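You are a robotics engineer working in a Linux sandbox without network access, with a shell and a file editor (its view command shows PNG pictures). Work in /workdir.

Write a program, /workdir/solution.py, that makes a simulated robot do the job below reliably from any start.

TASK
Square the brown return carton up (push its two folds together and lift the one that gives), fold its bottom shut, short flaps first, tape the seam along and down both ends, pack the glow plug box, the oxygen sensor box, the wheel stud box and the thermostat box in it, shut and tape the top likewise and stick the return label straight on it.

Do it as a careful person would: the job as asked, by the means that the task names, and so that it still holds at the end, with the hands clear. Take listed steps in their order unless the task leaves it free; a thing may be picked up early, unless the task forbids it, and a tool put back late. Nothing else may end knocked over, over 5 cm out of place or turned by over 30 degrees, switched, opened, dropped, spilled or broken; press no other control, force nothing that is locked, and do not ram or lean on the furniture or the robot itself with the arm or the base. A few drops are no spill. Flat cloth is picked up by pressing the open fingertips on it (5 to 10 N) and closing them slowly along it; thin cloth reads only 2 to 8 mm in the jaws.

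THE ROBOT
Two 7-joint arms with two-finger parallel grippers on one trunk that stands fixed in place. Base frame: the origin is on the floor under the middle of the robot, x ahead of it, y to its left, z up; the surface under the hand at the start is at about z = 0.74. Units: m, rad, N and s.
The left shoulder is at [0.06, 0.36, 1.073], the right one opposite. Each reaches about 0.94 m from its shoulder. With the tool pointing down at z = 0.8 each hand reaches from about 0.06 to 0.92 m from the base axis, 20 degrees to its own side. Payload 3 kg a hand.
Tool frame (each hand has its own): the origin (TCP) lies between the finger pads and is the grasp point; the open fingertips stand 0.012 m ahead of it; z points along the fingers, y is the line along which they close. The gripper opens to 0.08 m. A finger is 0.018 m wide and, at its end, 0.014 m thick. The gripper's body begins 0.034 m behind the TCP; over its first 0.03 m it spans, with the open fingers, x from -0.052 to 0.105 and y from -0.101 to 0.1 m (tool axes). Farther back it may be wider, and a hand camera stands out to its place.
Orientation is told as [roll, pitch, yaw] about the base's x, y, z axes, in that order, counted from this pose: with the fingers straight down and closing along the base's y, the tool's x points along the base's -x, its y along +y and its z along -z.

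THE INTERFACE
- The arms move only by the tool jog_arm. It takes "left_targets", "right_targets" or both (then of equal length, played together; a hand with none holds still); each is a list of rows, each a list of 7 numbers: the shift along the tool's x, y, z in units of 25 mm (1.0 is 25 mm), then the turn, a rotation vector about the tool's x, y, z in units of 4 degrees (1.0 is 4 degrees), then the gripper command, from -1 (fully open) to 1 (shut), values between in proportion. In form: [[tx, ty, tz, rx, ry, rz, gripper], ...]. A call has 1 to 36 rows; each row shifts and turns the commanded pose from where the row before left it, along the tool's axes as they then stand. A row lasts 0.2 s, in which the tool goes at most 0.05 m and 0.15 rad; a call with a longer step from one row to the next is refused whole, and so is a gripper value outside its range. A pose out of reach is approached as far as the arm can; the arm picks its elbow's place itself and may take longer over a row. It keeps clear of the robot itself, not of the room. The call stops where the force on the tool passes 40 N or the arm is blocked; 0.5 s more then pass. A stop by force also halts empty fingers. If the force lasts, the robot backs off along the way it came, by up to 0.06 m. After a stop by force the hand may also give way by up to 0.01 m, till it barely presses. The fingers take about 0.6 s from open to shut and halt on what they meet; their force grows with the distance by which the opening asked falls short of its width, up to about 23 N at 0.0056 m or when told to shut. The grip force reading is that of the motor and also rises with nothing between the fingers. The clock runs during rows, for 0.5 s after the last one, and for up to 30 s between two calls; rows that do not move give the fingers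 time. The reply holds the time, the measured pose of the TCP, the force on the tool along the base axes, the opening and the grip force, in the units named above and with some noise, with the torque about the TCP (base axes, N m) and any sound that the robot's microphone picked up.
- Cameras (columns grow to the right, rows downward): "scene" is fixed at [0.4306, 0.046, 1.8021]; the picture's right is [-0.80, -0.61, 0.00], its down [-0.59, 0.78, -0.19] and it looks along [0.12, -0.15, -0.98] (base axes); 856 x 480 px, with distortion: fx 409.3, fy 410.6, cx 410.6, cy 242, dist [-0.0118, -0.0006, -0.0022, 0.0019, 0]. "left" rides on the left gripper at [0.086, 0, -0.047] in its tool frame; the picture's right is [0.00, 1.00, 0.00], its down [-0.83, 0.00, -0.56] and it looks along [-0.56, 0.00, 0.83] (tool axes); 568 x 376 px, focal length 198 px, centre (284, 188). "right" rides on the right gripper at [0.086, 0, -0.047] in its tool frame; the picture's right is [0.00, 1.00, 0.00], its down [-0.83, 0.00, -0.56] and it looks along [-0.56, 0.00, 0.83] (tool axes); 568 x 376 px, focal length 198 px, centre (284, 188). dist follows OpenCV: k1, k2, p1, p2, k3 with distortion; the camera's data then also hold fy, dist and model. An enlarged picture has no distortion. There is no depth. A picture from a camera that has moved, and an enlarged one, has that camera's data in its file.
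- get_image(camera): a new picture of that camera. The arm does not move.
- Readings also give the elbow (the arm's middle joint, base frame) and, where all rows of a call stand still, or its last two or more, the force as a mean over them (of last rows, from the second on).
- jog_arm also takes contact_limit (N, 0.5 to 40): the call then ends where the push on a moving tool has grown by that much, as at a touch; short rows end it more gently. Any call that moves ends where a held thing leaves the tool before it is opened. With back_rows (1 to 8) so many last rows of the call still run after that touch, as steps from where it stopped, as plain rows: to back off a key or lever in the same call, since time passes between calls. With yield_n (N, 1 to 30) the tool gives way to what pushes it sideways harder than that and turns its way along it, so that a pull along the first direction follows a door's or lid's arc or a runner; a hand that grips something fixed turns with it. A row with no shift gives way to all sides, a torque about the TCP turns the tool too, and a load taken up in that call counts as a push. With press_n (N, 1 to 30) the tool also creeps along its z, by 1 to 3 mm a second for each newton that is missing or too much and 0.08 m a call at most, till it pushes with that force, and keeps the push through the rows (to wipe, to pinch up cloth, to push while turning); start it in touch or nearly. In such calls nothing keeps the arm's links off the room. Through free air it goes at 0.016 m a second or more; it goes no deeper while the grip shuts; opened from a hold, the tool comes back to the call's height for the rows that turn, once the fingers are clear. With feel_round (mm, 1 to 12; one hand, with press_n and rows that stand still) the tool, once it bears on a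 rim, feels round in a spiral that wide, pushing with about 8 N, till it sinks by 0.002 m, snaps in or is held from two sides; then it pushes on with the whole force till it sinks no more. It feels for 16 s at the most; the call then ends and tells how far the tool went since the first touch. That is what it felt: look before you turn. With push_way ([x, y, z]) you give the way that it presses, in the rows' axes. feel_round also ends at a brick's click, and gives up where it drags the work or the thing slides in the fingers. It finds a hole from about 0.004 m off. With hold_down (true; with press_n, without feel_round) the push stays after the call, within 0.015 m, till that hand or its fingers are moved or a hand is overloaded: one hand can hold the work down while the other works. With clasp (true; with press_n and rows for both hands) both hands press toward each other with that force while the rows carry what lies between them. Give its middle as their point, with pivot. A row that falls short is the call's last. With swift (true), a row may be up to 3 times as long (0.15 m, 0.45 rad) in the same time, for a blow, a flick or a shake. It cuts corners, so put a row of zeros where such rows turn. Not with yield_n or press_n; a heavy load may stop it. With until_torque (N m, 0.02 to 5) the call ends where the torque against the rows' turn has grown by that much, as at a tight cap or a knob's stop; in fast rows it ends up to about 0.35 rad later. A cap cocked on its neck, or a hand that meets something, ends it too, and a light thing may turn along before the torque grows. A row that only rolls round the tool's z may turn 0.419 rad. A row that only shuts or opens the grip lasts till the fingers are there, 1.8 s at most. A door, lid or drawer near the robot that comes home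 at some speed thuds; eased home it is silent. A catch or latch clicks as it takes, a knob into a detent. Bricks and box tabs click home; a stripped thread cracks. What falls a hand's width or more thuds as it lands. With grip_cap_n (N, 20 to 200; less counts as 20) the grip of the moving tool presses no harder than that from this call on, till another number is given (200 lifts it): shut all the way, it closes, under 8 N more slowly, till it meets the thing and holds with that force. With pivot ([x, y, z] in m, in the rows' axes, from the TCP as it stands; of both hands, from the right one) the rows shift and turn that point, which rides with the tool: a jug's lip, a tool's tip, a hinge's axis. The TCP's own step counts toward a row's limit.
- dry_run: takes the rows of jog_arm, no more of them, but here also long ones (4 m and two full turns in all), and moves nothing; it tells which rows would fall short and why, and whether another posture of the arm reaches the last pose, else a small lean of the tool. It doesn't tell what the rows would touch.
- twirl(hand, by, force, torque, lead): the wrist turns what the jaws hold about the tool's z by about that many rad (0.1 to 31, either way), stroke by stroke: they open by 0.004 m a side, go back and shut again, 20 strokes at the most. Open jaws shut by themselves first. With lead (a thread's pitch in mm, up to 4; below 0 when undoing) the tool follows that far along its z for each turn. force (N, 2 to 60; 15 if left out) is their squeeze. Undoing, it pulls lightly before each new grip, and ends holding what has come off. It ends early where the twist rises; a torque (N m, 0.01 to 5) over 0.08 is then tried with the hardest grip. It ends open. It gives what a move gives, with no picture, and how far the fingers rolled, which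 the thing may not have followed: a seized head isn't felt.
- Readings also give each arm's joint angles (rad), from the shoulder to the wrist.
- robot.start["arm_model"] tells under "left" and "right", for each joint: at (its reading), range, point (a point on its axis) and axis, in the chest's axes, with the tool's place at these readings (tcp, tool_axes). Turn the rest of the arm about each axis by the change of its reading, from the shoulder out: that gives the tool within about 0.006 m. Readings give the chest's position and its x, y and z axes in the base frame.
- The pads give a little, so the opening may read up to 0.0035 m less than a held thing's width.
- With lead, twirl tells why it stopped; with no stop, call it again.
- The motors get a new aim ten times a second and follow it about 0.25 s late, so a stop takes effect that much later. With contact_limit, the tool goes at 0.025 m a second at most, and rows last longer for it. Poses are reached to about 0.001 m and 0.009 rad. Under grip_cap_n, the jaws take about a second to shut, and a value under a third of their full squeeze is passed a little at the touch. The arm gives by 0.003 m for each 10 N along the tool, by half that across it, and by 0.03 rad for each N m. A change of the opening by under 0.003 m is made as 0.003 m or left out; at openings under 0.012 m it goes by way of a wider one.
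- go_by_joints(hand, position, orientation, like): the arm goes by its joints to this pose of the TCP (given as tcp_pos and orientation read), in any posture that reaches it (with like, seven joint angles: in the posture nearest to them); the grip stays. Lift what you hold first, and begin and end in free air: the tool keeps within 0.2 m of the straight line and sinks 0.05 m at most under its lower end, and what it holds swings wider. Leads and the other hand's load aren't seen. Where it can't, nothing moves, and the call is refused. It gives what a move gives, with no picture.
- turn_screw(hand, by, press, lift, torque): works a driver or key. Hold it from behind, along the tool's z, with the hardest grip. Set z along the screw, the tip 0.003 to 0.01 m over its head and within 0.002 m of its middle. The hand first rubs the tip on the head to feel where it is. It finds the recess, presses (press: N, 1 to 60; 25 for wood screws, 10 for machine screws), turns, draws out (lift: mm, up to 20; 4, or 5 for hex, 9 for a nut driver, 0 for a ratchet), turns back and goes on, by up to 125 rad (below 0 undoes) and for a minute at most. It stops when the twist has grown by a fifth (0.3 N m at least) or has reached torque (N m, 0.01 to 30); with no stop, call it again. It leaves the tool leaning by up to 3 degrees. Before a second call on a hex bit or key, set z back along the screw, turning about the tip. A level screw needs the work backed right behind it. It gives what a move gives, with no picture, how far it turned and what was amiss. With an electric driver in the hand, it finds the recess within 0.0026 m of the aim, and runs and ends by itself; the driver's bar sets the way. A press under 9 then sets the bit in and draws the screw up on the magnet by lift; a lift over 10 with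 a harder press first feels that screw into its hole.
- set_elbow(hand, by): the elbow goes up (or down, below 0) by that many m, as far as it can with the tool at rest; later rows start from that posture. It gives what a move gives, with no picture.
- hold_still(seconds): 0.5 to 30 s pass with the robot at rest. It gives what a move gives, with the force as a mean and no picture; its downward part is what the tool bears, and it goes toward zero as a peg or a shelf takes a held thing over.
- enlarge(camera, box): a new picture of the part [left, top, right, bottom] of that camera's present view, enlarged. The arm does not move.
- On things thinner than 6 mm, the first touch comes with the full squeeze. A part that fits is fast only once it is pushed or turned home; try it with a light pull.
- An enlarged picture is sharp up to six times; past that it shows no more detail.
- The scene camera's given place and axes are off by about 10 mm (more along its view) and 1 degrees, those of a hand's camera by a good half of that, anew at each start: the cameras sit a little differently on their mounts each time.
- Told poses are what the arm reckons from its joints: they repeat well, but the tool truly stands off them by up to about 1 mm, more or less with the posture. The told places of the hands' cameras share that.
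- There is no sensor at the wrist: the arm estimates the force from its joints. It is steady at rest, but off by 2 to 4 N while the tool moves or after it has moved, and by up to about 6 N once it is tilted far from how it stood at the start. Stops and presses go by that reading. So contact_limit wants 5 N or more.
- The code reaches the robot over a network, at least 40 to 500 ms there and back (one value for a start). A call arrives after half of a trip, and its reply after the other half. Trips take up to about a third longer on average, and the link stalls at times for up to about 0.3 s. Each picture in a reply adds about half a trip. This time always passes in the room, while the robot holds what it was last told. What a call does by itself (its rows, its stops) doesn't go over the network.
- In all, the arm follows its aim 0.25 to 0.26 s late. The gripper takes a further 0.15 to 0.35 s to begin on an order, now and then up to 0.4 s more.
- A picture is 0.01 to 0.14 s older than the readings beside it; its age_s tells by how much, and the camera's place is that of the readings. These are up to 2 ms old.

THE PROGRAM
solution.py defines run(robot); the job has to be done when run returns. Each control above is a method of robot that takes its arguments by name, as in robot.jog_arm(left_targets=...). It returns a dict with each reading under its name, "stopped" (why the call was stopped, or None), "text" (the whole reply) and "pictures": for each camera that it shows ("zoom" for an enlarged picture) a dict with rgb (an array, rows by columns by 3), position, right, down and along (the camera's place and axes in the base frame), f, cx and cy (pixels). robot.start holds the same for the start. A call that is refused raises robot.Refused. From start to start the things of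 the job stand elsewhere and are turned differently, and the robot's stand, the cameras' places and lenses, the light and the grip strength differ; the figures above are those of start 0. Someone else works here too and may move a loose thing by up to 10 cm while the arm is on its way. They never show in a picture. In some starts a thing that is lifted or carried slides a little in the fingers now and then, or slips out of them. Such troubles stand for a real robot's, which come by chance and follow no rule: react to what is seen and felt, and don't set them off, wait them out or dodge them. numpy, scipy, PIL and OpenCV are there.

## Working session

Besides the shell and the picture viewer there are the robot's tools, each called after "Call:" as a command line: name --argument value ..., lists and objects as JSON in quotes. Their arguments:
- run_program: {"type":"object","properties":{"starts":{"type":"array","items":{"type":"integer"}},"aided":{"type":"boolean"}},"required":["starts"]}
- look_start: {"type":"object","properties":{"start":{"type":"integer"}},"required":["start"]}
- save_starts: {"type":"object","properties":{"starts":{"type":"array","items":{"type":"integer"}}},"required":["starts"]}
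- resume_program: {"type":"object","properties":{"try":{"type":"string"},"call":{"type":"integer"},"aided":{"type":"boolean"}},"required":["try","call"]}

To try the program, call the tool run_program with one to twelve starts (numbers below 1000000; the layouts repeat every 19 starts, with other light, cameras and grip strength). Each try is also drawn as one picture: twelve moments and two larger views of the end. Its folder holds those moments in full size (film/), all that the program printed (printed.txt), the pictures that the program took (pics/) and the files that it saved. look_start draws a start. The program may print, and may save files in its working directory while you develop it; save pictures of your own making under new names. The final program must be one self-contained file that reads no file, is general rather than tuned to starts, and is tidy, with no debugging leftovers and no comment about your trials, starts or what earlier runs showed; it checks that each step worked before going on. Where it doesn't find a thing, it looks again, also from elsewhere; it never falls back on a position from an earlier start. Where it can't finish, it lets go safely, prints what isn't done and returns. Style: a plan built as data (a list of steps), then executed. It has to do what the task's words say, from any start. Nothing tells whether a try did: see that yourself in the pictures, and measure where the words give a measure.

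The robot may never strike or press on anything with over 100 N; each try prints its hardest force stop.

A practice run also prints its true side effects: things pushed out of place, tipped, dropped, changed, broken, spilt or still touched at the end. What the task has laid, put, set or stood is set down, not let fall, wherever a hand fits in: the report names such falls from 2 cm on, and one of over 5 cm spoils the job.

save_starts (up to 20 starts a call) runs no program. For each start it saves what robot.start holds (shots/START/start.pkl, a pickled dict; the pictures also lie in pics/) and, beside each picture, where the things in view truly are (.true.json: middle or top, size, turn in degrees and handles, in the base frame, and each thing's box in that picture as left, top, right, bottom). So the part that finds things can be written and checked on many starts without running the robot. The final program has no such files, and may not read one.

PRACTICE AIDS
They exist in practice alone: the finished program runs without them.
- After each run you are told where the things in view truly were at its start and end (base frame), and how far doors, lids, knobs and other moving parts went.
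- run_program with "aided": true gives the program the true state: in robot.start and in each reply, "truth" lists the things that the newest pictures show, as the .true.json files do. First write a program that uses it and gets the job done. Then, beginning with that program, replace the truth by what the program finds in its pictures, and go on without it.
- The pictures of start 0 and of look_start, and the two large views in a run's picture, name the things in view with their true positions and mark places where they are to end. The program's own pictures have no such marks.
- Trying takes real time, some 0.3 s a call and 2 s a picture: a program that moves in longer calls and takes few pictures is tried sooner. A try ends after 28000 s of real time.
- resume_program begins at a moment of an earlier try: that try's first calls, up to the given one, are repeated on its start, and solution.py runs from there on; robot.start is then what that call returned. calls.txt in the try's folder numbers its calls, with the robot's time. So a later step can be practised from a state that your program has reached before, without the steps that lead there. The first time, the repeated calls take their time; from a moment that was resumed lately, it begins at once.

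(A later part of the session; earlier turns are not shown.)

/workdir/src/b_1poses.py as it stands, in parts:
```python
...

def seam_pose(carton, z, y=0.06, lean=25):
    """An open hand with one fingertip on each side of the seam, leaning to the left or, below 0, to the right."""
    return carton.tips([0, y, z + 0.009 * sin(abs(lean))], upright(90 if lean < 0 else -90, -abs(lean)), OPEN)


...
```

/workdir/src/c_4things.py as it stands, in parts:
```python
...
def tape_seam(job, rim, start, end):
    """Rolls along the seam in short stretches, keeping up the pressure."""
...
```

```bash
cd /workdir/src && cat c_3carton.py c_4things.py
```

```text
# ---------------------------------------------------------------- shaping the carton

def both(make, values):
    return {hand: [make(hand, v) for v in values] for hand in SIDE}


def lift_hands(job, by, *hands):
    job.arms.move(**{hand: job.arms.aim[hand].raised(by) for hand in hands or SIDE})


def bear_down(job, force, most, *hands):
    """Lowers the hands till each presses with about that force; gives how far each went."""
    arms, sunk = job.arms, dict.fromkeys(hands, 0.0)
    free = {hand: arms.force(hand)[2] for hand in hands}
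    while True:
        missing = {hand: force - arms.force(hand)[2] + free[hand] for hand in hands}
        steps = {hand: min(0.003, lack / 3500) for hand, lack in missing.items() if lack > 2}
        if not steps:
            return sunk
        sunk = {hand: sunk[hand] + steps.get(hand, 0) for hand in hands}
        if max(sunk.values()) > most:
            raise Trouble('there is nothing firm under the fingers')
        arms.move(**{hand: arms.aim[hand].raised(-step) for hand, step in steps.items()})


def slide_blank(job):
    """Presses both hands on the flat carton and draws it to where it is to be squared up."""
    arms, goal = job.arms, job.blank_goal
    for _ in range(3):
        blank = job.blank
        if np.linalg.norm(blank.o - goal.o) < 0.01 and abs(blank.yaw - goal.yaw) < 2.5:
            return
        lean = next((lean for lean in (0, 10, 20) if reach_room('left', sliding_pose(blank, 'left', 0, lean)) > 0.02), 30)
        arms.travel(0.18, **{hand: sliding_pose(blank, hand, 0.04, lean) for hand in SIDE})
        arms.move(**{hand: sliding_pose(blank, hand, 0.018, lean) for hand in SIDE}, step=0.008)
        sunk = bear_down(job, 12, 0.02, *SIDE)
        say(job, f'press {np.round(list(sunk.values()), 3)}')
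        arms.move(**both(lambda hand, k: sliding_pose(blank.toward(goal, k), hand, 0.018 - sunk[hand], lean), (0.25, 0.5, 0.75, 1)),
                  step=0.012, swing=0.04)
        lift_hands(job, 0.06)
        locate_blank(job)
    raise Trouble('the flat carton does not follow the hands')


def square_up(job):
    """Pushes the two folds together, lifts the right one, and bends the tube past square so that it stays open."""
    slide_blank(job)
    arms, blank = job.arms, job.blank
    job.carton = blank.shifted(0, -SHIFT - 0.01)
    left, right = squaring_poses(blank, 2, -0.008)
    arms.travel(0.16, left=left.raised(0.04), right=right.raised(0.04))
    arms.move(left, right.at_height(0.014), step=0.01, contact_limit=10)
    arms.move(*map(list, zip(*(squaring_poses(blank, *stage) for stage in PUSHING))), step=0.004)
    for stage in LIFTING:
        if not arms.move(*squaring_poses(blank, *stage), step=0.006, must=False):
            arms.move(*squaring_poses(blank, *stage), step=0.003)
        log(np.int32(np.round([*arms.force('left')[1:], *arms.force('right')[1:]])), end='')
    for press in (-0.03, -0.008, -0.004, -0.001, 0.002, 0.005):
        arms.move(right=hook_pose(blank, 95, press), step=0.004)
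        if arms.force('right')[2] > 8:
            break
    say(job, f'hook{press}')
    away = arms.aim['left'].moved(blank.R @ [0, 0.05, 0.07])
    arms.move(left=[away, away.moved(blank.R @ [0, 0.17, 0.13])], step=0.025)
    arms.move(right=[hook_pose(blank, angle, press) for angle in (105, 115, 125, 132)], step=0.012)
    say(job, 'over', ['right'])
    arms.wait(6)
    arms.move(right=[hook_pose(blank, angle, press - 0.003) for angle in (125, 115, 105, 95)] + [hook_pose(blank, 85, -0.012)], step=0.015)
    arms.move(right=arms.aim['right'].moved(blank.R @ [0, -0.06, 0.03]))


def quarter_roll(job, grips, below, ahead, goal, drawn_by):
    """Rolls the held carton a quarter turn over its far edge, which is drawn to its place by that angle."""
    edges = job.carton.shifted(ahead, 0), goal.shifted(-below, 0)

    def at(hand, angle, lift):
        frame = edges[0].toward(edges[1], min(1, angle / drawn_by)).shifted(below * sin(angle) - ahead * cos(angle), 0)
        return rolled_pose(frame, below * cos(angle) + ahead * sin(angle) + lift, angle, grips[hand])

    job.arms.move(**{hand: [at(hand, angle, 0.004) for angle in range(0, 91, 10)] for hand in grips}, step=0.012, swing=0.07)
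    job.carton = goal
    job.arms.move(**{hand: at(hand, 90, -0.001) for hand in grips}, step=0.003)
    say(job, 'down', list(grips))


def stand_up(job, ahead):
    """Takes the lying carton by a near short flap and stands it on the station with that end up."""
    arms = job.arms

    def at(gap, back):
        return rolled_pose(job.carton, WIDTH, 0, pinch_pose(gap, back))

    arms.travel(0.27, left=Pose(at(0.05, 0.06).at_height(0.25).p, job.carton.R @ upright(180, 45), 0.05))
    arms.move(left=[at(0.05, 0.04).raised(0.06), at(0.05, 0.035)])
    arms.move(left=at(0.05, 0.0), step=0.012)
    arms.move(left=at(0.0, 0.0), grip_cap_n=FIRM)
    say(job, 'pinch', ['left'])
    if not 0.0015 < arms.gap('left') < 0.007:
        raise Trouble('the flap is not between the fingers')
    goal = job.station.shifted(-0.008, 0, -3) if job.state == 'tube' else job.station
    quarter_roll(job, {'left': pinch_pose(0.0)}, WIDTH, ahead, goal, 50)
    for back in (0.0, 0.06):
        arms.move(left=rolled_pose(job.carton, ahead, 90, pinch_pose(0.04, back)), step=0.02)
    arms.straighten('left')


def lay_down(job):
    """Clasps the end walls of the standing carton and lays it down with its open end toward the robot."""
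    arms = job.arms

    def at(hand, off, lift=0.0):
        return rolled_pose(job.carton, MIDDLE_TO_FLAP_END + lift, 0, clasp_pose(hand, off))

    arms.straighten(*SIDE)
    arms.travel(0.26, **{hand: at(hand, 0.04, 0.06) for hand in SIDE})
    arms.move(**both(at, (0.02,)))
    arms.move(**both(at, (0.002, -0.005)), step=0.005)
    say(job, 'clasp')
    if (arms.force('left') - arms.force('right')) @ job.carton.R[:, 1] < 6:
        raise Trouble('the carton is not between the hands')
    quarter_roll(job, {hand: clasp_pose(hand, -0.005) for hand in SIDE}, MIDDLE_TO_FLAP_END, WIDTH, job.lying_place, 90)
    arms.move(**both(lambda hand, off: rolled_pose(job.carton, WIDTH, 90, clasp_pose(hand, off)), (0.003, 0.012)), step=0.005)
    arms.move(**{hand: rolled_pose(job.carton, WIDTH + 0.06, 90, clasp_pose(hand, 0.05)) for hand in SIDE})
    arms.straighten(*SIDE)


def true_up(job, end):
    """Turns the standing carton back onto the station, if need be, by closing in on both end walls."""
    arms, (ahead, aside, _) = job.arms, job.station.local(job.carton.o)
    if abs(job.carton.yaw - job.station.yaw) < 5 and abs(aside) < 0.015:
        return
    goal = job.station.shifted(ahead, 0)

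    def at(frame, off, z=RIM[end] - 0.025):
        return {hand: seam_pose(frame, z, side * (LENGTH + 0.008 + off), 25 * side) for hand, side in SIDE.items()}

    arms.travel(RIM[end] + 0.12, **at(job.carton, 0.025, RIM[end] + 0.03))
    arms.move(**at(job.carton, 0.012), step=0.02)
    for off in (0.005, 0.0, 0.015):
        arms.move(**at(goal, off), step=0.005, swing=0.04)
    leave_flaps(job, at(goal, 0.015))
    job.carton = goal
    see_carton(job, job.state)


def way_under(pose):
    """The way in along the fingers to a pose at a flap."""
    return [pose.moved(pose.R[:, 2] * -0.06), pose]


def come_to_flaps(job, rim, poses):
    job.arms.travel(rim + 0.15, **{hand: way_under(pose)[0] for hand, pose in poses.items()})
    job.arms.move(**poses, step=0.025)


def leave_flaps(job, poses):
    job.arms.move(**{hand: within_reach(hand, pose.moved(job.carton.R @ [0, 0.06 * SIDE[hand], 0.09])) for hand, pose in poses.items()})


def fold_short_flaps(job, end, start, depth, seconds):
    """Bends both short flaps in, so far and so long that they spring back only a little."""
    arms, rim = job.arms, RIM[end]

    def at(hand, angle):
        return folding_pose(job.carton, hand, 'short', rim, angle)

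    come_to_flaps(job, rim, {hand: at(hand, start) for hand in SIDE})
    arms.move(**both(at, np.linspace(start, depth, 13)), step=0.01)
    say(job, 'short')
    arms.wait(seconds)
    arms.move(**both(at, (depth - 15, 90, 70, 50)), step=0.01)
    leave_flaps(job, {hand: at(hand, 50) for hand in SIDE})


def fold_long_bottom_flaps(job):
    true_up(job, 'bottom')
    arms, rim = job.arms, RIM['bottom']

    def at(hand, angle):
        return folding_pose(job.carton, hand, 'long', rim, angle)

    come_to_flaps(job, rim, {hand: at(hand, -25) for hand in SIDE})
    arms.move(**both(at, (-10, 5, 20, 40, 60, 75, 90)), step=0.01)
    say(job, 'long')
    arms.wait(8)
    arms.move(**both(at, (70, 45, 35)), step=0.012)
    leave_flaps(job, {hand: at(hand, 35) for hand in SIDE})


def fold_long_top_flaps(job):
    """The left hand keeps the short flaps down till the far long flap lies on them, then it folds the near one."""
    true_up(job, 'top')
    arms, carton, rim = job.arms, job.carton, RIM['top']

    def at(hand, *angles):
        return [folding_pose(carton, hand, 'long', rim, angle, {'left': 0.015, 'right': 0.04}[hand]) for angle in angles]

    near, far = at('left', -64)[0], at('right', -54)[0]
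    arms.travel(0.25, left=keeper_pose(carton, 0.24), right=within_reach('right', far.moved(carton.R @ [0, -0.14, 0.1])))
    arms.move(left=keeper_pose(carton, 0.17), step=0.02)
    arms.move(left=keeper_pose(carton, rim - 0.004), step=0.008)
    arms.move(right=way_under(far), step=0.02)
    arms.move(right=at('right', *range(-45, 76, 10)), step=0.01)
    say(job, 'far80')
    arms.move(left=[keeper_pose(carton.shifted(x, y), z) for x, y, z in ((-0.016, 0, 0.135), (-0.02, 0, 0.158), (-0.05, 0.02, 0.185), (-0.06, 0.12, 0.22))], step=0.02)
    arms.move(right=at('right', 90) + [at('right', 90)[0].raised(-0.01)], step=0.006)
    arms.travel(0.22, left=near.moved(carton.R @ [-0.025, 0.14, 0.03]))
    arms.move(left=[near.moved(carton.R @ [-0.01, 0.04, 0]), near], step=0.02)
    arms.move(left=at('left', *range(-50, 101, 10)), step=0.01)
    say(job, 'near')
    arms.wait(6)
    arms.move(**{hand: at(hand, 70, 45, 25) for hand in SIDE}, step=0.012)
    leave_flaps(job, {hand: at(hand, 25)[0] for hand in SIDE})


def splay_flaps(job):
    """Bends the top flaps outward, to give the hand room for packing."""
    arms = job.arms
    for kind, far in SPLAY.items():
        def at(hand, angle):
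            return splay_pose(job.carton, hand, kind, max(angle, -far[hand]))

        arms.travel(0.25, **{hand: at(hand, 15).raised(0.06) for hand in SIDE})
        arms.move(**both(at, (15,)), step=0.02)
        arms.move(**both(at, (0, -15, -30, -45, -60, -78, -100)), step=0.01)
        say(job, 'splay')
        arms.wait(2)
        arms.move(**both(at, (-55, -35, -20)), step=0.012)
        leave_flaps(job, {hand: at(hand, -20) for hand in SIDE})


# ---------------------------------------------------------------- taking things and setting them down


def grip(job, hand, grasp, widths, force=GENTLE):
    """Comes down on a thing from just above, grips it and lifts it a little."""
    arms = job.arms
    arms.move(**{hand: grasp}, step=0.012, contact_limit=10)
    keep(job, hand, 'grasp')
    arms.move(**{hand: grasp.opened(0.0)}, grip_cap_n=force)
    say(job, 'grip', [hand])
    if not any(-0.004 < arms.gap(hand) - width < 0.003 for width in widths):
        raise Trouble('the fingers did not get a proper hold')
    job.taken_from.setdefault(hand, grasp)
    arms.move(**{hand: grasp.opened(0.0).raised(0.03)}, step=0.01)


def set_down(job, hand, pose, height):
    arms = job.arms
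    arms.travel(height, **{hand: pose.opened(0.0).raised(0.025)}, step=0.03)
    arms.move(**{hand: pose.opened(0.0)}, step=0.005, contact_limit=9, must=False)
    say(job, 'set down', [hand])
    arms.move(**{hand: arms.aim[hand].opened(pose.gap)})
    del job.taken_from[hand]
    lift_hands(job, 0.1, hand)


def hover_over_box(job, name, others, *styles):
    """Brings the left hand over a box and makes sure that it is still there; gives the grasp for it."""
    for _ in range(4):
        box = job.boxes[name]
        grasp, room = best_grasp(box, job.things(name) + others, *styles)
        if room < 0:
            raise Trouble(f'there is no room to take the {name}')
        job.arms.travel(0.25, left=grasp.raised(0.07).opened(OPEN))
        seen = find_box(look(job, 'left'), name, box.frame.o)
        check(job, name, seen, 'hover room %.0f' % (room * 1000))
        if seen and agree(seen.frame, box.frame, 90):
            job.arms.move(left=grasp.raised(0.03), step=0.02)
            return grasp
        if seen:
            job.boxes[name] = seen
        else:
            locate_box(job, name)
    raise Trouble(f'the {name} is not where it seems to be')


def make_room(job):
    """Sets aside the boxes that are in the way of the work or too close to be taken."""
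    notice_changes(job)
    sweep = whole_sweep(job)
    for _ in range(8):
        name = next_to_move(job, sweep)
        if name is None:
            return
        grasp = hover_over_box(job, name, [] if job.state == 'flat' else open_carton(job.carton), *ANY_GRASP)
        there, pose = free_spot(job, name, grasp, sweep)
        grip(job, 'left', grasp, there.size[:2])
        set_down(job, 'left', pose, there.size[2] + 0.1)
        job.boxes[name] = there
        locate_box(job, name)
    raise Trouble('the boxes are still in the way')


def pack(job, name):
    """Sets a box down in its berth. The long ones go in at the ends, with the hand rolled to clear the rim."""
    arms, berth = job.arms, BERTHS[name]
    locate_box(job, name)
    grasp = hover_over_box(job, name, open_carton(job.carton), berth[:2])
    size = job.boxes[name].size
    grip(job, 'left', grasp, size[:2])
    width = arms.gap('left')
    down = FLOOR * (2 if berth.roll else 1) + size[2] * cos(berth.roll) + width / 2 * sin(abs(berth.roll)) + 0.0015

    def at(z, share, gap=None):
        return inside_pose(job.carton, berth.x, berth.y * share, z, berth.pitch, berth.roll * share, gap)

    arms.travel(0.26, left=at(0.26, 0), step=0.03)
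    keep(job, 'left', 'held')
    arms.move(left=[at(0.2, 0.3), at(down + 0.07, 1)], step=0.02)
    arms.move(left=at(down, 1), step=0.008, contact_limit=12, must=False)
    reached = arms.pose('left').p[2] - TABLE
    say(job, 'in %.0f' % ((reached - down) * 1000), ['left'])
    if reached > down + 0.012 and arms.gap('left') > width - 0.005:
        raise Trouble(f'something keeps the {name} from going in')
    for gap in (width + 0.008, width + 0.024) if berth.roll else (width + 0.009,):
        arms.move(left=at(reached, 1, gap))
    del job.taken_from['left']
    arms.move(left=[at(down + 0.07, 1), at(0.24, 0)], step=0.02)
    arms.move(left=inside_pose(job.carton, -0.05, 0, 0.25, 25, gap=OPEN))
    seen = find_box(look(job, 'left'), name, job.carton.at(0, berth.y), FLOOR, 0.75)
    check(job, name, seen, 'packed')
    if seen is None:
        raise Trouble(f'the {name} does not show in the carton')
    job.packed[name] = seen
    del job.boxes[name]


# ---------------------------------------------------------------- the tape

def take_gun(job):
    arms = job.arms
    locate_gun(job)
    for _ in range(4):
        arms.travel(0.25, right=job.gun.pose([-0.01, -0.01, 0.17], upright(0, 20), OPEN))
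        seen = find_gun(look(job, 'right'), job.gun.at(*HUB))
        check(job, 'tape gun', seen, 'hover')
        if seen and agree(seen, job.gun):
            grasp = job.gun.pose(HANDLE + UP * 0.029, GUN_GRASP, 0.056)
            arms.move(right=[grasp.raised(0.08), grasp.raised(0.035)])
            return grip(job, 'right', grasp, [0.023], FIRM)
        if seen:
            job.gun = seen
        else:
            locate_gun(job)
    raise Trouble('the tape gun is not where it seems to be')


def guide_gun(job, *way, step=0.008):
    """Moves the roller through spots (y, z, tilt); tells whether tape was heard coming off."""
    job.arms.move(right=[gun_pose(job.carton, *spot) for spot in way], step=step, swing=0.07)
    return 'rip' in job.arms.heard


def tape_wall(job, side, start, end, tilt):
    """Presses the roller on an end wall till the tape takes, and rolls it from one height to another."""
    def roll_to(z, depth, step):
        return guide_gun(job, (side * (LENGTH + ROLLER_RADIUS - depth), z, tilt), step=step)

    roll_to(start, -0.012, 0.012)
    free = job.arms.force('right')
    for depth in np.arange(-0.005, 0.018, 0.0025):
        took = roll_to(start, depth, 0.004)
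        if took or side * (job.arms.force('right') - free) @ job.carton.R[:, 1] > 6:
            break
    log('  wall d=%.1f F=%.1f' % (depth * 1000, side * (job.arms.force('right') - free) @ job.carton.R[:, 1]), took)
    took |= roll_to(start, depth + 0.002, 0.004)
    return [took, roll_to(end, depth + 0.003, 0.006)]


def tape_seam(job, rim, start, end):
    """Rolls along the seam in short stretches, keeping up the pressure."""
    arms = job.arms
    z = rim + ROLLER_RADIUS + 0.012
    guide_gun(job, (start, z, 10))
    free = arms.force('right')[2]
    z -= bear_down(job, TAPE_FORCE, 0.03, 'right')['right']
    took = []
    for y in np.linspace(start, end, 4)[1:]:
        z -= np.clip((TAPE_FORCE - arms.force('right')[2] + free) / 3500, -0.002, 0.002)
        took.append(guide_gun(job, (y, z, 10), step=0.006))
        log('  seam z=%.1f F=%.1f' % ((z - rim - ROLLER_RADIUS) * 1000, arms.force('right')[2] - free), took[-1], end='')
    log()
    return took


def hold_carton(job, pose):
    job.arms.move(left=pose.raised(0.008), step=0.008)
    bear_down(job, 11, 0.025, 'left')
    say(job, 'hold', ['left'])


def tape(job, end):
    """Runs one strip up the right end wall, along the seam and down the left end wall, while the left hand holds the carton."""
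    true_up(job, end)
    take_gun(job)
    arms, carton, rim = job.arms, job.carton, RIM[end]
    top, wall = rim + ROLLER_RADIUS, LENGTH + ROLLER_RADIUS
    arms.travel(0.33, right=READY['right'].opened(0.0), step=0.03)
    for angles in WAY_TO_TAPING:
        arms.take_posture('right', angles)
    keep(job, 'right', 'held')
    arms.travel(rim + 0.13, left=seam_pose(carton, rim + 0.08))
    arms.raise_elbow('left')
    hold_carton(job, seam_pose(carton, rim))
    guide_gun(job, (-0.20, 0.24, -30), (-wall - 0.03, rim + 0.02, -50), step=0.02)
    took = tape_wall(job, -1, rim - 0.042, rim - 0.006, -50)
    guide_gun(job, (-wall - 0.004, rim + 0.002, -50), (-wall, top + 0.012, -25))
    took += tape_seam(job, rim, -0.116, -0.01)
    over = [seam_pose(carton, rim + z, y, 0) for y, z in ((0.50, 0.24), (0.16, 0.22), (0.02, 0.15), (0.02, 0.03))]
    arms.move(left=[seam_pose(carton, rim + 0.04), over[0]])
    took += tape_seam(job, rim, -0.01, 0.116)
    guide_gun(job, (0.120, top + 0.01, 10), (wall, top + 0.007, 40), (wall + 0.01, rim + 0.004, 70))
    arms.move(left=over[1])
    arms.raise_elbow('left')
    arms.move(left=over[2:])
    hold_carton(job, seam_pose(carton, rim, 0.02, 0))
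    took += tape_wall(job, 1, rim - 0.008, rim - 0.043, 70)
    guide_gun(job, (wall + 0.015, rim - 0.043, 70))
    arms.move(left=over[::-1])
    park(job, 'left')
    guide_gun(job, (wall + 0.05, rim - 0.01, 70), (wall + 0.12, rim + 0.02, 70), step=0.012)
    log('  heard', arms.heard, np.int32(took))
    guide_gun(job, (wall + 0.06, rim + 0.07, 55), (0.08, 0.25, 10), step=0.03)
    put_gun_back(job)
    if not all(took):
        raise Trouble('the tape did not take all along')


def put_gun_back(job):
    set_down(job, 'right', job.taken_from['right'], 0.38)
    job.arms.straighten('right')


# ---------------------------------------------------------------- the label

def take_label(job):
    arms = job.arms
    locate_label(job)
    label = job.label
    arms.travel(0.25, left=label_pose(label, -0.10, 0.2, 0.024))
    arms.move(left=label_pose(label, -0.07, 0.082, 0.024), step=0.02)
    arms.move(left=label_pose(label, -0.040, 0.075, 0.024), step=0.008)
    arms.move(left=[label_pose(label, -0.040, z, gap) for z, gap in ((0.076, 0.012), (0.078, 0.0), (0.080, 0.0), (0.082, 0.0), (0.082, 0.0))], grip_cap_n=FIRM)
    say(job, 'label', ['left'])
    arms.move(left=[label_pose(label, x, z, 0.0) for x, z in ((-0.05, 0.095), (-0.06, 0.13))], step=0.005)
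    arms.move(left=label_pose(label, -0.06, 0.22, 0.0), step=0.012)


def dab(job, spot, x, y):
    """Presses a spot of the label down with the right hand's fingertips."""
    job.arms.move(right=[job.arms.aim['right'].at_height(LID + 0.04), dab_pose(spot, x, y, LID + 0.025), dab_pose(spot, x, y, LID + 0.005)], step=0.015)
    sunk = bear_down(job, 8, 0.016, 'right')
    say(job, 'dab %.1f' % (sunk['right'] * 1000))


def stick_label(job):
    """Lays the label's free end on the near flap, pins it, lets go of the other end and presses all of it down."""
    take_label(job)
    snap(job, 'l1', job.label.at(-0.03, 0, 0.15), 0.3, show=('label',))
    arms, spot = job.arms, job.carton.shifted(-0.043, 0.018, -90)
    arms.travel(0.25, left=label_pose(spot, -0.004, LID + 0.11, 0.0), step=0.025)
    snap(job, 'l2', spot.at(0, 0, 0.15), 0.3, show=('label',))
    mark(job)
    arms.move(left=label_pose(spot, -0.004, LID + 0.075, 0.0), step=0.01)
    snap(job, 'l3', cam='left', show=('label',))
    arms.move(left=[label_pose(spot, x, LID + z, 0.0) for x, z in ((-0.023, 0.05), (-0.035, 0.025))], step=0.004)
    snap(job, 'l4', cam='left', show=('label',))
    arms.travel(0.25, right=dab_pose(spot, 0.1, 0, LID + 0.06))
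    dab(job, spot, 0.042, 0)
    snap(job, 'l5', cam='left', show=('label',))
    arms.move(left=label_pose(spot, -0.031, LID + 0.03, 0.014))
    snap(job, 'l6', cam='left', show=('label',))
    arms.move(left=label_pose(spot, -0.085, LID + 0.03, 0.014), step=0.004)
    say(job, 'off')
    snap(job, 'l7', cam='left', show=('label',))
    park(job, 'left')
    for x, y in ((0.01, 0), (-0.02, 0), (-0.045, 0.02), (-0.045, -0.02), (0.045, -0.02), (0.045, 0.02)):
        dab(job, spot, x, y)
    park(job)
    snap(job, 'l8', spot.at(0, 0, 0.1), 0.3, show=('label',))
```

```bash
cd /workdir/src && cat c_9plan.py z_dev.py t0.py t1.py t2.py; cat ../dev/LL; cat ../off/lib.py; ls ../off ../dev; ls ../runs | tail -20
```

```text
# ---------------------------------------------------------------- the plan

Step = namedtuple('Step', 'name action arguments result')
PLAN = [
    Step('check the cameras', calibrate, (), None),
    Step('find the things', survey, (), None),
    Step('choose where to work', lay_out_work, (), None),
    Step('square the carton up', square_up, (), 'tube'),
    Step('stand it bottom up', stand_up, (MIDDLE_TO_FLAP_END,), 'bottom open'),
    Step('fold the short bottom flaps', fold_short_flaps, ('bottom', -25, 150, 10), 'bottom half shut'),
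    Step('fold the long bottom flaps', fold_long_bottom_flaps, (), 'bottom folded'),
    Step('tape the bottom', tape, ('bottom',), 'bottom taped'),
    Step('lay the carton on its side', lay_down, (), 'on its side'),
    Step('stand it on its bottom', stand_up, (MIDDLE_TO_SHUT,), 'top open'),
    Step('open the top wide', splay_flaps, (), 'top wide open'),
    *(Step('pack the ' + name, pack, (name,), 'top wide open') for name in BOXES),
    Step('fold the short top flaps', fold_short_flaps, ('top', -58, 108, 1), 'top half shut'),
    Step('fold the long top flaps', fold_long_top_flaps, (), 'top folded'),
    Step('tape the top', tape, ('top',), 'top taped'),
    Step('stick the label on', stick_label, (), 'top taped'),
]


def let_go(job):
    """Backs the hands out of the work, puts back what they still hold and parks them."""
    arms = job.arms
    arms.resync()
    for hand in SIDE:
        start = arms.aim[hand]
        if hand in job.taken_from and arms.holds(hand):
            arms.move(**{hand: start.at_height(max(start.p[2] - TABLE, CARRYING[hand]))}, step=0.02, must=False)
            set_down(job, hand, job.taken_from[hand], CARRYING[hand])
        elif start.p[2] < TABLE + 0.32:
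            start = start.opened(0.03 if arms.holds(hand) else None)
            back = start.moved(start.R[:, 2] * -0.05)
            arms.move(**{hand: start}, must=False)
            arms.move(**{hand: [back, back.at_height(0.33)]}, step=0.02, must=False)
        arms.straighten(hand)
        park(job, hand)
    job.taken_from.pop('left', None)


def carry_out(job, step, again):
    if again:
        let_go(job)
        if job.carton:
            see_carton(job, job.state)
    if step.result:
        make_room(job)
    step.action(job, *step.arguments)
    if step.result:
        see_carton(job, step.result)


def attempt(job, step):
    for tries in range(4):
        try:
            carry_out(job, step, tries > 0)
            return True
        except (Trouble, job.robot.Refused) as trouble:
            print(f'{step.name}: {trouble}')
            log('TROUBLE', trouble)
            snap(job, f'trouble{job.robot.n}', (job.carton or Frame((0.6, -0.1), 0)).at(0, 0, 0.1), 0.7, show=('carton', 'box', 'gun'))
    return False


def run(robot):
    job = Job(robot)
    for number, step in enumerate(PLAN):
        if not attempt(job, step):
            print('Not done: ' + '; '.join(step.name for step in PLAN[number:]))
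            try:
                let_go(job)
            except (Trouble, robot.Refused) as trouble:
                print(f'The hands are not parked: {trouble}')
            return
    print('The carton is packed, taped and labelled.')


# ---------------------------------------------------------------- DEV
import pickle, traceback
ARM_MODEL = {'left': {'axis': [[0.0, 0.0, -1.0], [0.2298, 0.9732, 0.0], [0.0344, -0.0081, -0.9994], [0.309, 0.9511, 0.0029], [-0.8424, 0.2722, 0.4651], [0.3071, 0.9517, -0.0007], [0.0015, 0.0003, 1.0]], 'point': [[0.06, 0.36, 0.0], [0.06, 0.36, 0.0], [0.0491, 0.3626, 0.3158], [0.1275, 0.3371, 0.3187], [0.4874, 0.2205, 0.2132], [0.4874, 0.2205, 0.2132], [0.571, 0.1934, 0.106]], 'at': [0.23178, -0.03543, 0.08238, 2.08986, 0.00419, 1.08839, 0.31398], 'tcp': [0.5709, 0.1934, 0.006], 'tool_axes': [[-1.0, -0.0018, 0.0015], [-0.0018, 1.0, -0.0003], [-0.0015, -0.0003, -1.0]]}, 'right': {'axis': [[0.0, 0.0, 1.0], [-0.0637, 0.998, 0.0], [-0.1539, -0.0098, 0.988], [-0.1337, 0.991, -0.011], [0.8572, 0.1101, -0.5032], [-0.1268, 0.9919, 0.001], [-0.0025, 0.0007, -1.0]], 'point': [[0.06, -0.36, 0.0], [0.06, -0.36, 0.0], [0.0114, -0.3631, 0.3122], [0.0921, -0.3521, 0.3249], [0.4623, -0.3035, 0.203], [0.4623, -0.3035, 0.203], [0.5493, -0.2922, 0.0958]], 'at': [0.0637, -0.15481, 0.07121, 2.25252, 0.01379, 1.04598, 0.12689], 'tcp': [0.5491, -0.2922, -0.0042], 'tool_axes': [[-1.0, -0.0002, 0.0025], [-0.0002, 1.0, 0.0007], [-0.0025, 0.0007, -1.0]]}}
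KEEP = True
def log(*a, **k):
    with open('log.txt', 'a') as f: print(*a, file=f, **k)
class Spy:
    """Counts calls, logs moves."""
    def __init__(s, robot): s._r = robot; s.n = 0; s.Refused = robot.Refused; s.start = dict(robot.start); s.start.setdefault('arm_model', ARM_MODEL); s.truth = {}; s.k = 0; s.read = {}; s.tag = ''; s.note(robot.start)
    def note(s, o):
        for t in o.get('truth') or []:
            n = t['name'].replace('brown return ', ''); old = s.truth.get(n); s.truth[n] = t
            if old and 'centre' in t and (n == 'carton' and not s.tag.startswith(('square', 'stand', 'lay')) or 'carton' not in n) and not any(0.001 < r.get(h+'_finger_gap', 0) and r[h+'_gripper_force'] > 8 for h in SIDE for r in (o, s.read)) and 'label' not in s.tag and np.linalg.norm(np.subtract(t['centre'], old['centre'])) > 0.012 and not ('box' in n and t['centre'][1] < -0.06):
                log(f'#{s.n}   MOVED', n, np.int32(np.subtract(t['centre'], old['centre'])*1000), round(t['yaw']-old['yaw']))
    def __getattr__(s, name):
        def call(**kw):
            try: o = getattr(s._r, name)(**kw)
            except s.Refused as e: log('   REFUSED', name, str(e)[:200]); raise
            s.n += 1; s.note(o); s.last = o
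            if 'left_tcp_pos' in o: s.read = o
            if name in ('get_image', 'enlarge') and KEEP:
                d = {k: v for k, v in {**s.read, **o}.items() if k != 'pictures'}; (p,) = o['pictures'].values(); d['pic'] = dict(p, rgb=cv2.imencode('.png', p['rgb'])[1]); d['kw'] = kw; d['all'] = dict(s.truth); d['tag'] = s.tag
                pickle.dump(d, open(f'p{s.n:04d}.pkl', 'wb'))
            extra = [l for l in o['text'].split('\n') if l and not l.startswith(('t:', 'left_', 'right_', 'chest', 'stops so', 'left joints allow', 'right joints allow', 'every row', 'heard: rip'))]
            if extra and name not in ('get_image', 'enlarge', 'set_elbow'): log(f'#{s.n}   !{name}', ' | '.join(x.split('; the commanded')[0].replace('the force on the tool', 'F').replace('(the readings are from after the stop)', '') for x in extra)[:200])
            return o
        return call
def say(job, tag, hands=('left', 'right')):
    A = job.arms; s = f'#{job.robot.n} t={A.now["t"]:.0f} {tag}'
    for h in hands:
        e = (A.pose(h).p-A.aim[h].p)*1000
        s += f' | {h[0]} e={np.round(e).astype(int).tolist()} F={np.round(A.force(h)).astype(int).tolist()} g={A.gap(h)*1000:.1f}' + (f'/{A.now[h+"_gripper_force"]:.0f}' if 0.001 < A.gap(h) < 0.07 else '')
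    log(s.replace(', ', ','), '@@', *[np.round(A.now[h+'_joint angles'], 1).tolist() for h in hands])
def snap(job, name=None, at=None, size=0.5, cam='scene', show=('carton',)):
    R = job.robot
    o = R.get_image(camera=cam); p = o['pictures'][cam]; T = o.get('truth') or []
    if at is not None and name:
        d = at-p['position']; z = d@p['along']; u, v = p['cx']+p['f']*(d@p['right'])/z, p['cy']+p['f']*(d@p['down'])/z; half = p['f']*size/2/z; H, W = p['rgb'].shape[:2]
        p = R.enlarge(camera=cam, box=[int(x) for x in (max(0, u-half*W/H), max(0, v-half), min(W, u+half*W/H), min(H, v+half))])['pictures']['zoom']
    if name: cv2.imwrite(name+'.png', p['rgb'][:, :, ::-1] if cam == 'scene' else p['rgb'][::-1, ::-1, ::-1])
    s = []
    for t in T:
        n = t['name']
        if not any(w in n for w in show) or 'feeder' in n or ('inside' in n and 'inside' not in show): continue
        if 'now' in t:
            if abs(t['now']) > 2.5 and not n.endswith(('back wall', 'right wall')): s.append(''.join(w[0] for w in n.split()[3:])+'=%.0f' % t['now'])
        else:
            c = np.array(t.get('centre') or t['top']); c = job.carton.local(c) if getattr(job, 'carton', None) else c
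            if c[1] < 0.2 or 'box' not in n or 'all' in show: s.append(f"{n.replace('brown return ', '').replace('carton in', 'in').split()[0]}={np.round(c*1000).astype(int).tolist()}/{t['yaw']:.0f}/{t.get('tilt', '')}")
    log(f'#{R.n}   S', name or '', ' '.join(sorted(s)).replace(', ', ','))
def keep(job, hand, tag):
    R = job.robot; t = R.tag; R.tag = tag; R.get_image(camera=hand); R.tag = t; p = job.arms.pose(hand)
    for n, t in R.truth.items():
        if n in BOXES or 'gun' in n:
            d = (np.array(t['centre'])-p.p) @ p.R*1000
            if np.linalg.norm(d) < 70:
                if tag == 'grasp': R.rel = d
                elif np.abs(d-R.rel).max() > 4: log(f'#{R.n}   SLID', n, np.round(d-R.rel), 'tilt', t.get('tilt'))
def mark(job): log('RESUME', job.robot.n, 't=%.1f' % job.arms.now['t']); pickle.dump({k: plain(v) for k, v in vars(job).items() if k not in ('robot', 'arms', 'overview')}, open(f'job{job.robot.n}.pkl', 'wb'))
def plain(v):
    if isinstance(v, Frame): return f'Frame({v.o[:2].tolist()}, {float(v.yaw)})'
    if isinstance(v, Block): return f'Block({plain(v.frame)}, {v.size.tolist()}, {v.lean})'
    if isinstance(v, Pose): return f'Pose({v.p.tolist()}, np.array({v.R.tolist()}), {v.gap})'
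    if isinstance(v, np.ndarray): return f'np.array({v.tolist()})'
    if isinstance(v, dict): return '{' + ', '.join(f'{k!r}: {plain(x)}' for k, x in v.items()) + '}'
    return repr(v)
def check(job, name, found, note):
    t = job.robot.truth.get({'tape gun': 'red tape gun', 'flat carton': 'carton'}.get(name, name)); f = getattr(found, 'frame', found)
    s = f'#{job.robot.n}   see {name} {note or ""}'
    if f is None: return log(s, 'NONE')
    if note == 'packed': s += f' at {np.round(job.carton.local(f.o)[:2]*1000)} {wrap(f.yaw-job.carton.yaw, 180):.0f}'
    if name in BOXES and tuple(found.size) != BOXES[name]: s += ' FACE'
    if t:
        e = (f.o[:2]-t['centre'][:2])*1000; dy = wrap(f.yaw-t['yaw'], 90)
        if note == 'packed': s += f" z={(t['centre'][2]-TABLE)*1000:.0f} tilt={t.get('tilt', '')}"
        if np.abs(e).max() > 3 or abs(dy) > 3 or note == 'packed' or 'FACE' in s: log(s, 'err', np.round(e), round(dy))
    elif note == 'packed' or 'FACE' in s: log(s)
def check_carton(job, state, carton, share, skew, angles):
    T = job.robot.truth; s = f'#{job.robot.n}   {state}: {np.round(job.station.local(carton.o)[:2]*1000)} {carton.yaw-job.station.yaw:.0f} fit {share:.3f} skew {skew*1000:.0f} {np.round(angles)}'
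    t = T.get('carton inside')
    if t:
        s += f" err {np.round((carton.o[:2]-(t.get('centre') or t['top'])[:2])*1000)} {wrap(carton.yaw-t['yaw'], 90):.1f} | "
        s += ' '.join(''.join(w[0] for w in n.split()[1:])+'=%.0f' % t['now'] for n, t in sorted(T.items()) if 'now' in t and abs(t['now']) > 2.5 and not n.endswith(('back wall', 'right wall')) and not ('top' in state and 'bottom' in n))
    log(s)
STATE = None
def run(robot):
    job = Job(Spy(robot))
    if STATE:
        for k, v in STATE.items(): setattr(job, k, eval(v))
        job.overview = look(job, 'scene')
    try: script(job)
    except Exception: log(traceback.format_exc()[-500:]); snap(job, 'fail', (job.carton or Frame((0.6, -0.1), 0)).at(0, 0, 0.1), 0.7, show=('carton', 'box', 'gun'))
    log('END', job.robot.n, 't=%.0f' % job.arms.now['t'])
def steps(job, first=0, last=99):
    for k, step in list(enumerate(PLAN))[first:last]:
        log('==', k, step.name, end=' '); mark(job); job.robot.tag = step.name
        if not attempt(job, step): let_go(job); raise Trouble('GAVE UP')
def script(job): steps(job)
def script(job):
    global LID
    steps(job, 0, 8); LID = 0.1895; job.robot.tag='label'; mark(job); stick_label(job)
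import re, copy
class Rec(Arms):
    def __init__(s, real): s.__dict__.update(real.__dict__); s.aim=dict(real.aim); s.seq=[]
    def reaches(s, **w): return True
    def wait(s, t): pass
    def pose(s, h): return s.aim[h]
    def raise_elbow(s, h): pass
    def gap(s, h): return 0.0034
    def force(s, h): return np.array([0, 9.*SIDE[h], 9])
    def move(s, left=None, right=None, **k):
        ways={h: w if isinstance(w,list) else [w] for h,w in (('left',left),('right',right)) if w}
        G=list(zip(*ways.values()))
        for i,goals in enumerate(G):
            for h,g in zip(ways,goals): s.aim[h]=g.opened(0.04)
            s.seq.append(dict(s.aim))
        return True
def dry(job, fn, **state):
    j=copy.copy(job); j.arms=Rec(job.arms); j.__dict__.update(state); fn(j); park(j); S=j.arms.seq
    d=lambda a,b: max(np.linalg.norm(a[h].p-b[h].p)+0.1*np.linalg.norm(rotvec(a[h].R.T@b[h].R)) for h in SIDE)
    while len(S)>36: S.pop(1+int(np.argmin([d(S[i-1],S[i])+d(S[i],S[i+1]) for i in range(1,len(S)-1)])))
    rows,_=job.arms.rows({h:[x[h] for x in S] for h in SIDE},9.0,9.0)
    try: t=job.robot._r.dry_run(**{h+'_targets':r for h,r in rows.items()})['text']
    except job.robot.Refused as e: return 'REF'
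    out=''.join(f"{m[1]}{m[2]}/{len(S)}{m[3].split()[-1][:3]}{float(m[4])*1000:.0f}" for m in re.finditer(r'(\w)\w+ hand would fall short: row (\d+).*?\(row \d+: (.*?); short by ([\d.]+)',t))
    return out or '.'
def script(job):
    global say,snap,slide_blank,log
    A=job.arms; A.straighten(*SIDE); park(job); out=log; log=say=snap=slide_blank=lambda *a,**k: None
    for x,y in ((0.475,-0.25),(0.475,-0.18),(0.52,-0.23),(0.56,-0.26),(0.56,-0.14),(0.6,-0.22),(0.62,-0.14),(0.635,-0.18),(0.655,-0.15)):
      for yaw in (2,7,12):
        c=Frame((x,y),yaw)
        out(x,y,yaw,*[dry(job,f,carton=c,station=c,lying_place=c.shifted(0.03,0)) for f in (lambda j: fold_short_flaps(j,'bottom',-25,150,1),fold_long_bottom_flaps,lay_down,splay_flaps,lambda j: fold_short_flaps(j,'top',-58,108,1),fold_long_top_flaps)])
#!/bin/bash
# logs of the newest batch: LL [tail lines] [start]
n=$(ls runs | tail -1 | cut -c1-3); 
for d in /workdir/runs/${n}_start${2:-*}; do echo "##### $(basename $d)"; sed 's/ @@.*//; s/RESUME/@/' $d/log.txt | grep -vE "^ +(File|\^|~)|^    [a-z]" | tail -${1:-200} | cut -c1-220; done
import sys, glob, numpy as np
src=''.join(open(f).read()+'\n' for f in ['/workdir/src/a_core.py']+sorted(glob.glob('/workdir/src/b_*.py'))+sorted(glob.glob('/workdir/src/c_*.py')))
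log=say=check=check_carton=mark=snap=lambda *a,**k: None
exec(compile(src,'src','exec'))
sys.path.insert(0,'/workdir/dev')
import aik
np.set_printoptions(precision=2,suppress=True,linewidth=200)
def options(hand,pose,n=36):
    Q,m=aik.solve(hand,pose.p,pose.R,n); k=(Q[:,1]>=0)&(Q[:,9]>0.95); return np.c_[Q[k][:,:10],m[k]]
def best(hand,poses):
    return aik.best_path(hand,[(p.p,p.R) for p in poses])
MIR=np.diag([1.,-1,1])
def asright(hand,pose): return (pose.p,pose.R) if hand=='right' else (MIR@pose.p,MIR@pose.R@MIR)
def options(hand,pose,n=36):
    Q,m=aik.solve('right',*asright(hand,pose),n); k=(Q[:,1]>=0)&(Q[:,9]>0.95); return np.c_[Q[k][:,:10],m[k]]
def best(hand,poses): return aik.best_path('right',[asright(hand,p) for p in poses])
def top(hand,pose):
    o=options(hand,pose,120)
    if not len(o): return None
    return o[np.argmax(np.minimum(o[:,-1],0.5)*0.3+o[:,9])]
import pickle
_M=pickle.load(open('/workdir/shots/0/start.pkl','rb'))['arm_model']
def fk(hand,q,pts=False):
    m=_M[hand]; R=np.eye(3); t=np.zeros(3); P=[]
    for a,p,at,qq in zip(m['axis'],m['point'],m['at'],q):
        a=R@a; p=R@p+t; P.append(p+[0,0,1.073]); Q=turn(a/np.linalg.norm(a)*(qq-at)); R=Q@R; t=Q@(t-p)+p
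    po=Pose(R@m['tcp']+t+[0,0,1.073],R@Rotation.from_matrix(np.array(m['tool_axes']).T).as_matrix())
    return (po,np.array(P)) if pts else po
def load(f):
    d=pickle.load(open(f,'rb')); d['pic']['rgb']=cv2.imdecode(d['pic']['rgb'],1); return d
def pics(run): return [load(f) for f in sorted(glob.glob(f'/workdir/runs/{run}*/p0*.pkl'))]
def mont(ims,cols,w,h=None,name='a'):
    h=h or w; out=[]
    for im in ims:
        if im.ndim==2: im=np.dstack([im]*3)
        s=min(w/im.shape[1],h/im.shape[0]); r=cv2.resize(im,(int(im.shape[1]*s),int(im.shape[0]*s)),interpolation=cv2.INTER_AREA); t=np.zeros((h,w,3),'u1'); t[:r.shape[0],:r.shape[1]]=r; out.append(t)
    while len(out)%cols: out.append(out[0]*0)
    cv2.imwrite(f'/workdir/view/{name}.png',np.vstack([np.hstack(out[i:i+cols]) for i in range(0,len(out),cols)])[:,:,::-1])
def tcp(d,hand): return Pose(d[hand+'_tcp_pos'],Rotation.from_euler('xyz',d[hand+'_orientation']).as_matrix()@DOWN)
def views(run):
    C=pickle.load(open(glob.glob(f'/workdir/runs/{run}*/cal.pkl')[0],'rb')); P=pics(run)
    for d in P: d['view']=View(d['pic'],C[d['kw']['camera']])
    return P
class J: pass
def jobat(run,n):
    fs=sorted((int(f.split('job')[-1][:-4]),f) for f in glob.glob(f'/workdir/runs/{run}/job*.pkl')); f=[f for k,f in fs if k<=n][-1]
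    j=Job.__new__(Job)
    for k,v in pickle.load(open(f,'rb')).items(): setattr(j,k,eval(v))
    return j
def viewat(run,n):
    d=load(f'/workdir/runs/{run}/p{n:04d}.pkl'); j=jobat(run,n); return View(d['pic'],j.corrections[d['kw']['camera']]),j,d
def outline(view,parts,col=(0,255,0),im=None):
    im=view.rgb.copy() if im is None else im
    for p in parts: cv2.polylines(im,[cv2.convexHull(np.int32(view.pixels(p)*16))],True,col,1,cv2.LINE_AA,4)
    return im
../dev:
L
LL
M
P
R
aik.py
base0.py
e1.py
e10.py
e11.py
e12.py
e13.py
e14.py
e15.py
e2.py
e3.py
e3b.py
e4.py
e5.py
e6.py
e7.py
e8.py
e9.py
fold.py
gun.py
kin.py
layouts.py
mont.py
ortho.py
s1.py
sq.py
tum.py

../off:
a1.py
a2.py
a3.py
a4.py
a5.py
a6.py
a7.py
lib.py
m1.py
m2.py
p1.py
p2.py
q1.py
q2.py
q3.py
v1.py
v2.py
v3.py
v4.py
071_start47
072_start38
073_start38
073_start40
074_start38
074_start40
075_start38
076_start38
076_start40
077_start38
078_start39
078_start41
078_start44
079_start46
080_start46
081_start46
082_start46
083_start41
083_start44
083_start46
```

```bash
cd /workdir/src && python3 - <<'E'
import re
s=open('c_4things.py').read()
s=s.replace("tape_seam(job, rim, -0.116, -0.01)","tape_seam(job, rim, -0.116, -0.025)").replace("tape_seam(job, rim, -0.01, 0.116)","tape_seam(job, rim, -0.025, 0.116)")
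open('c_4things.py','w').write(s)
s=open('b_1poses.py').read()
s=s.replace("def seam_pose(carton, z, y=0.06, lean=25)","def seam_pose(carton, z, y=0.072, lean=25)")
open('b_1poses.py','w').write(s)
E
./B t0.py; nproc; free -g | head -2; df -h /workdir | tail -1; du -sh /workdir/runs
```

```text
2
               total        used        free      shared  buff/cache   available
Mem:               3           0           3           0           0           3
/dev/vda        252G  3.3G   78G   5% /
1.9G	/workdir/runs
```

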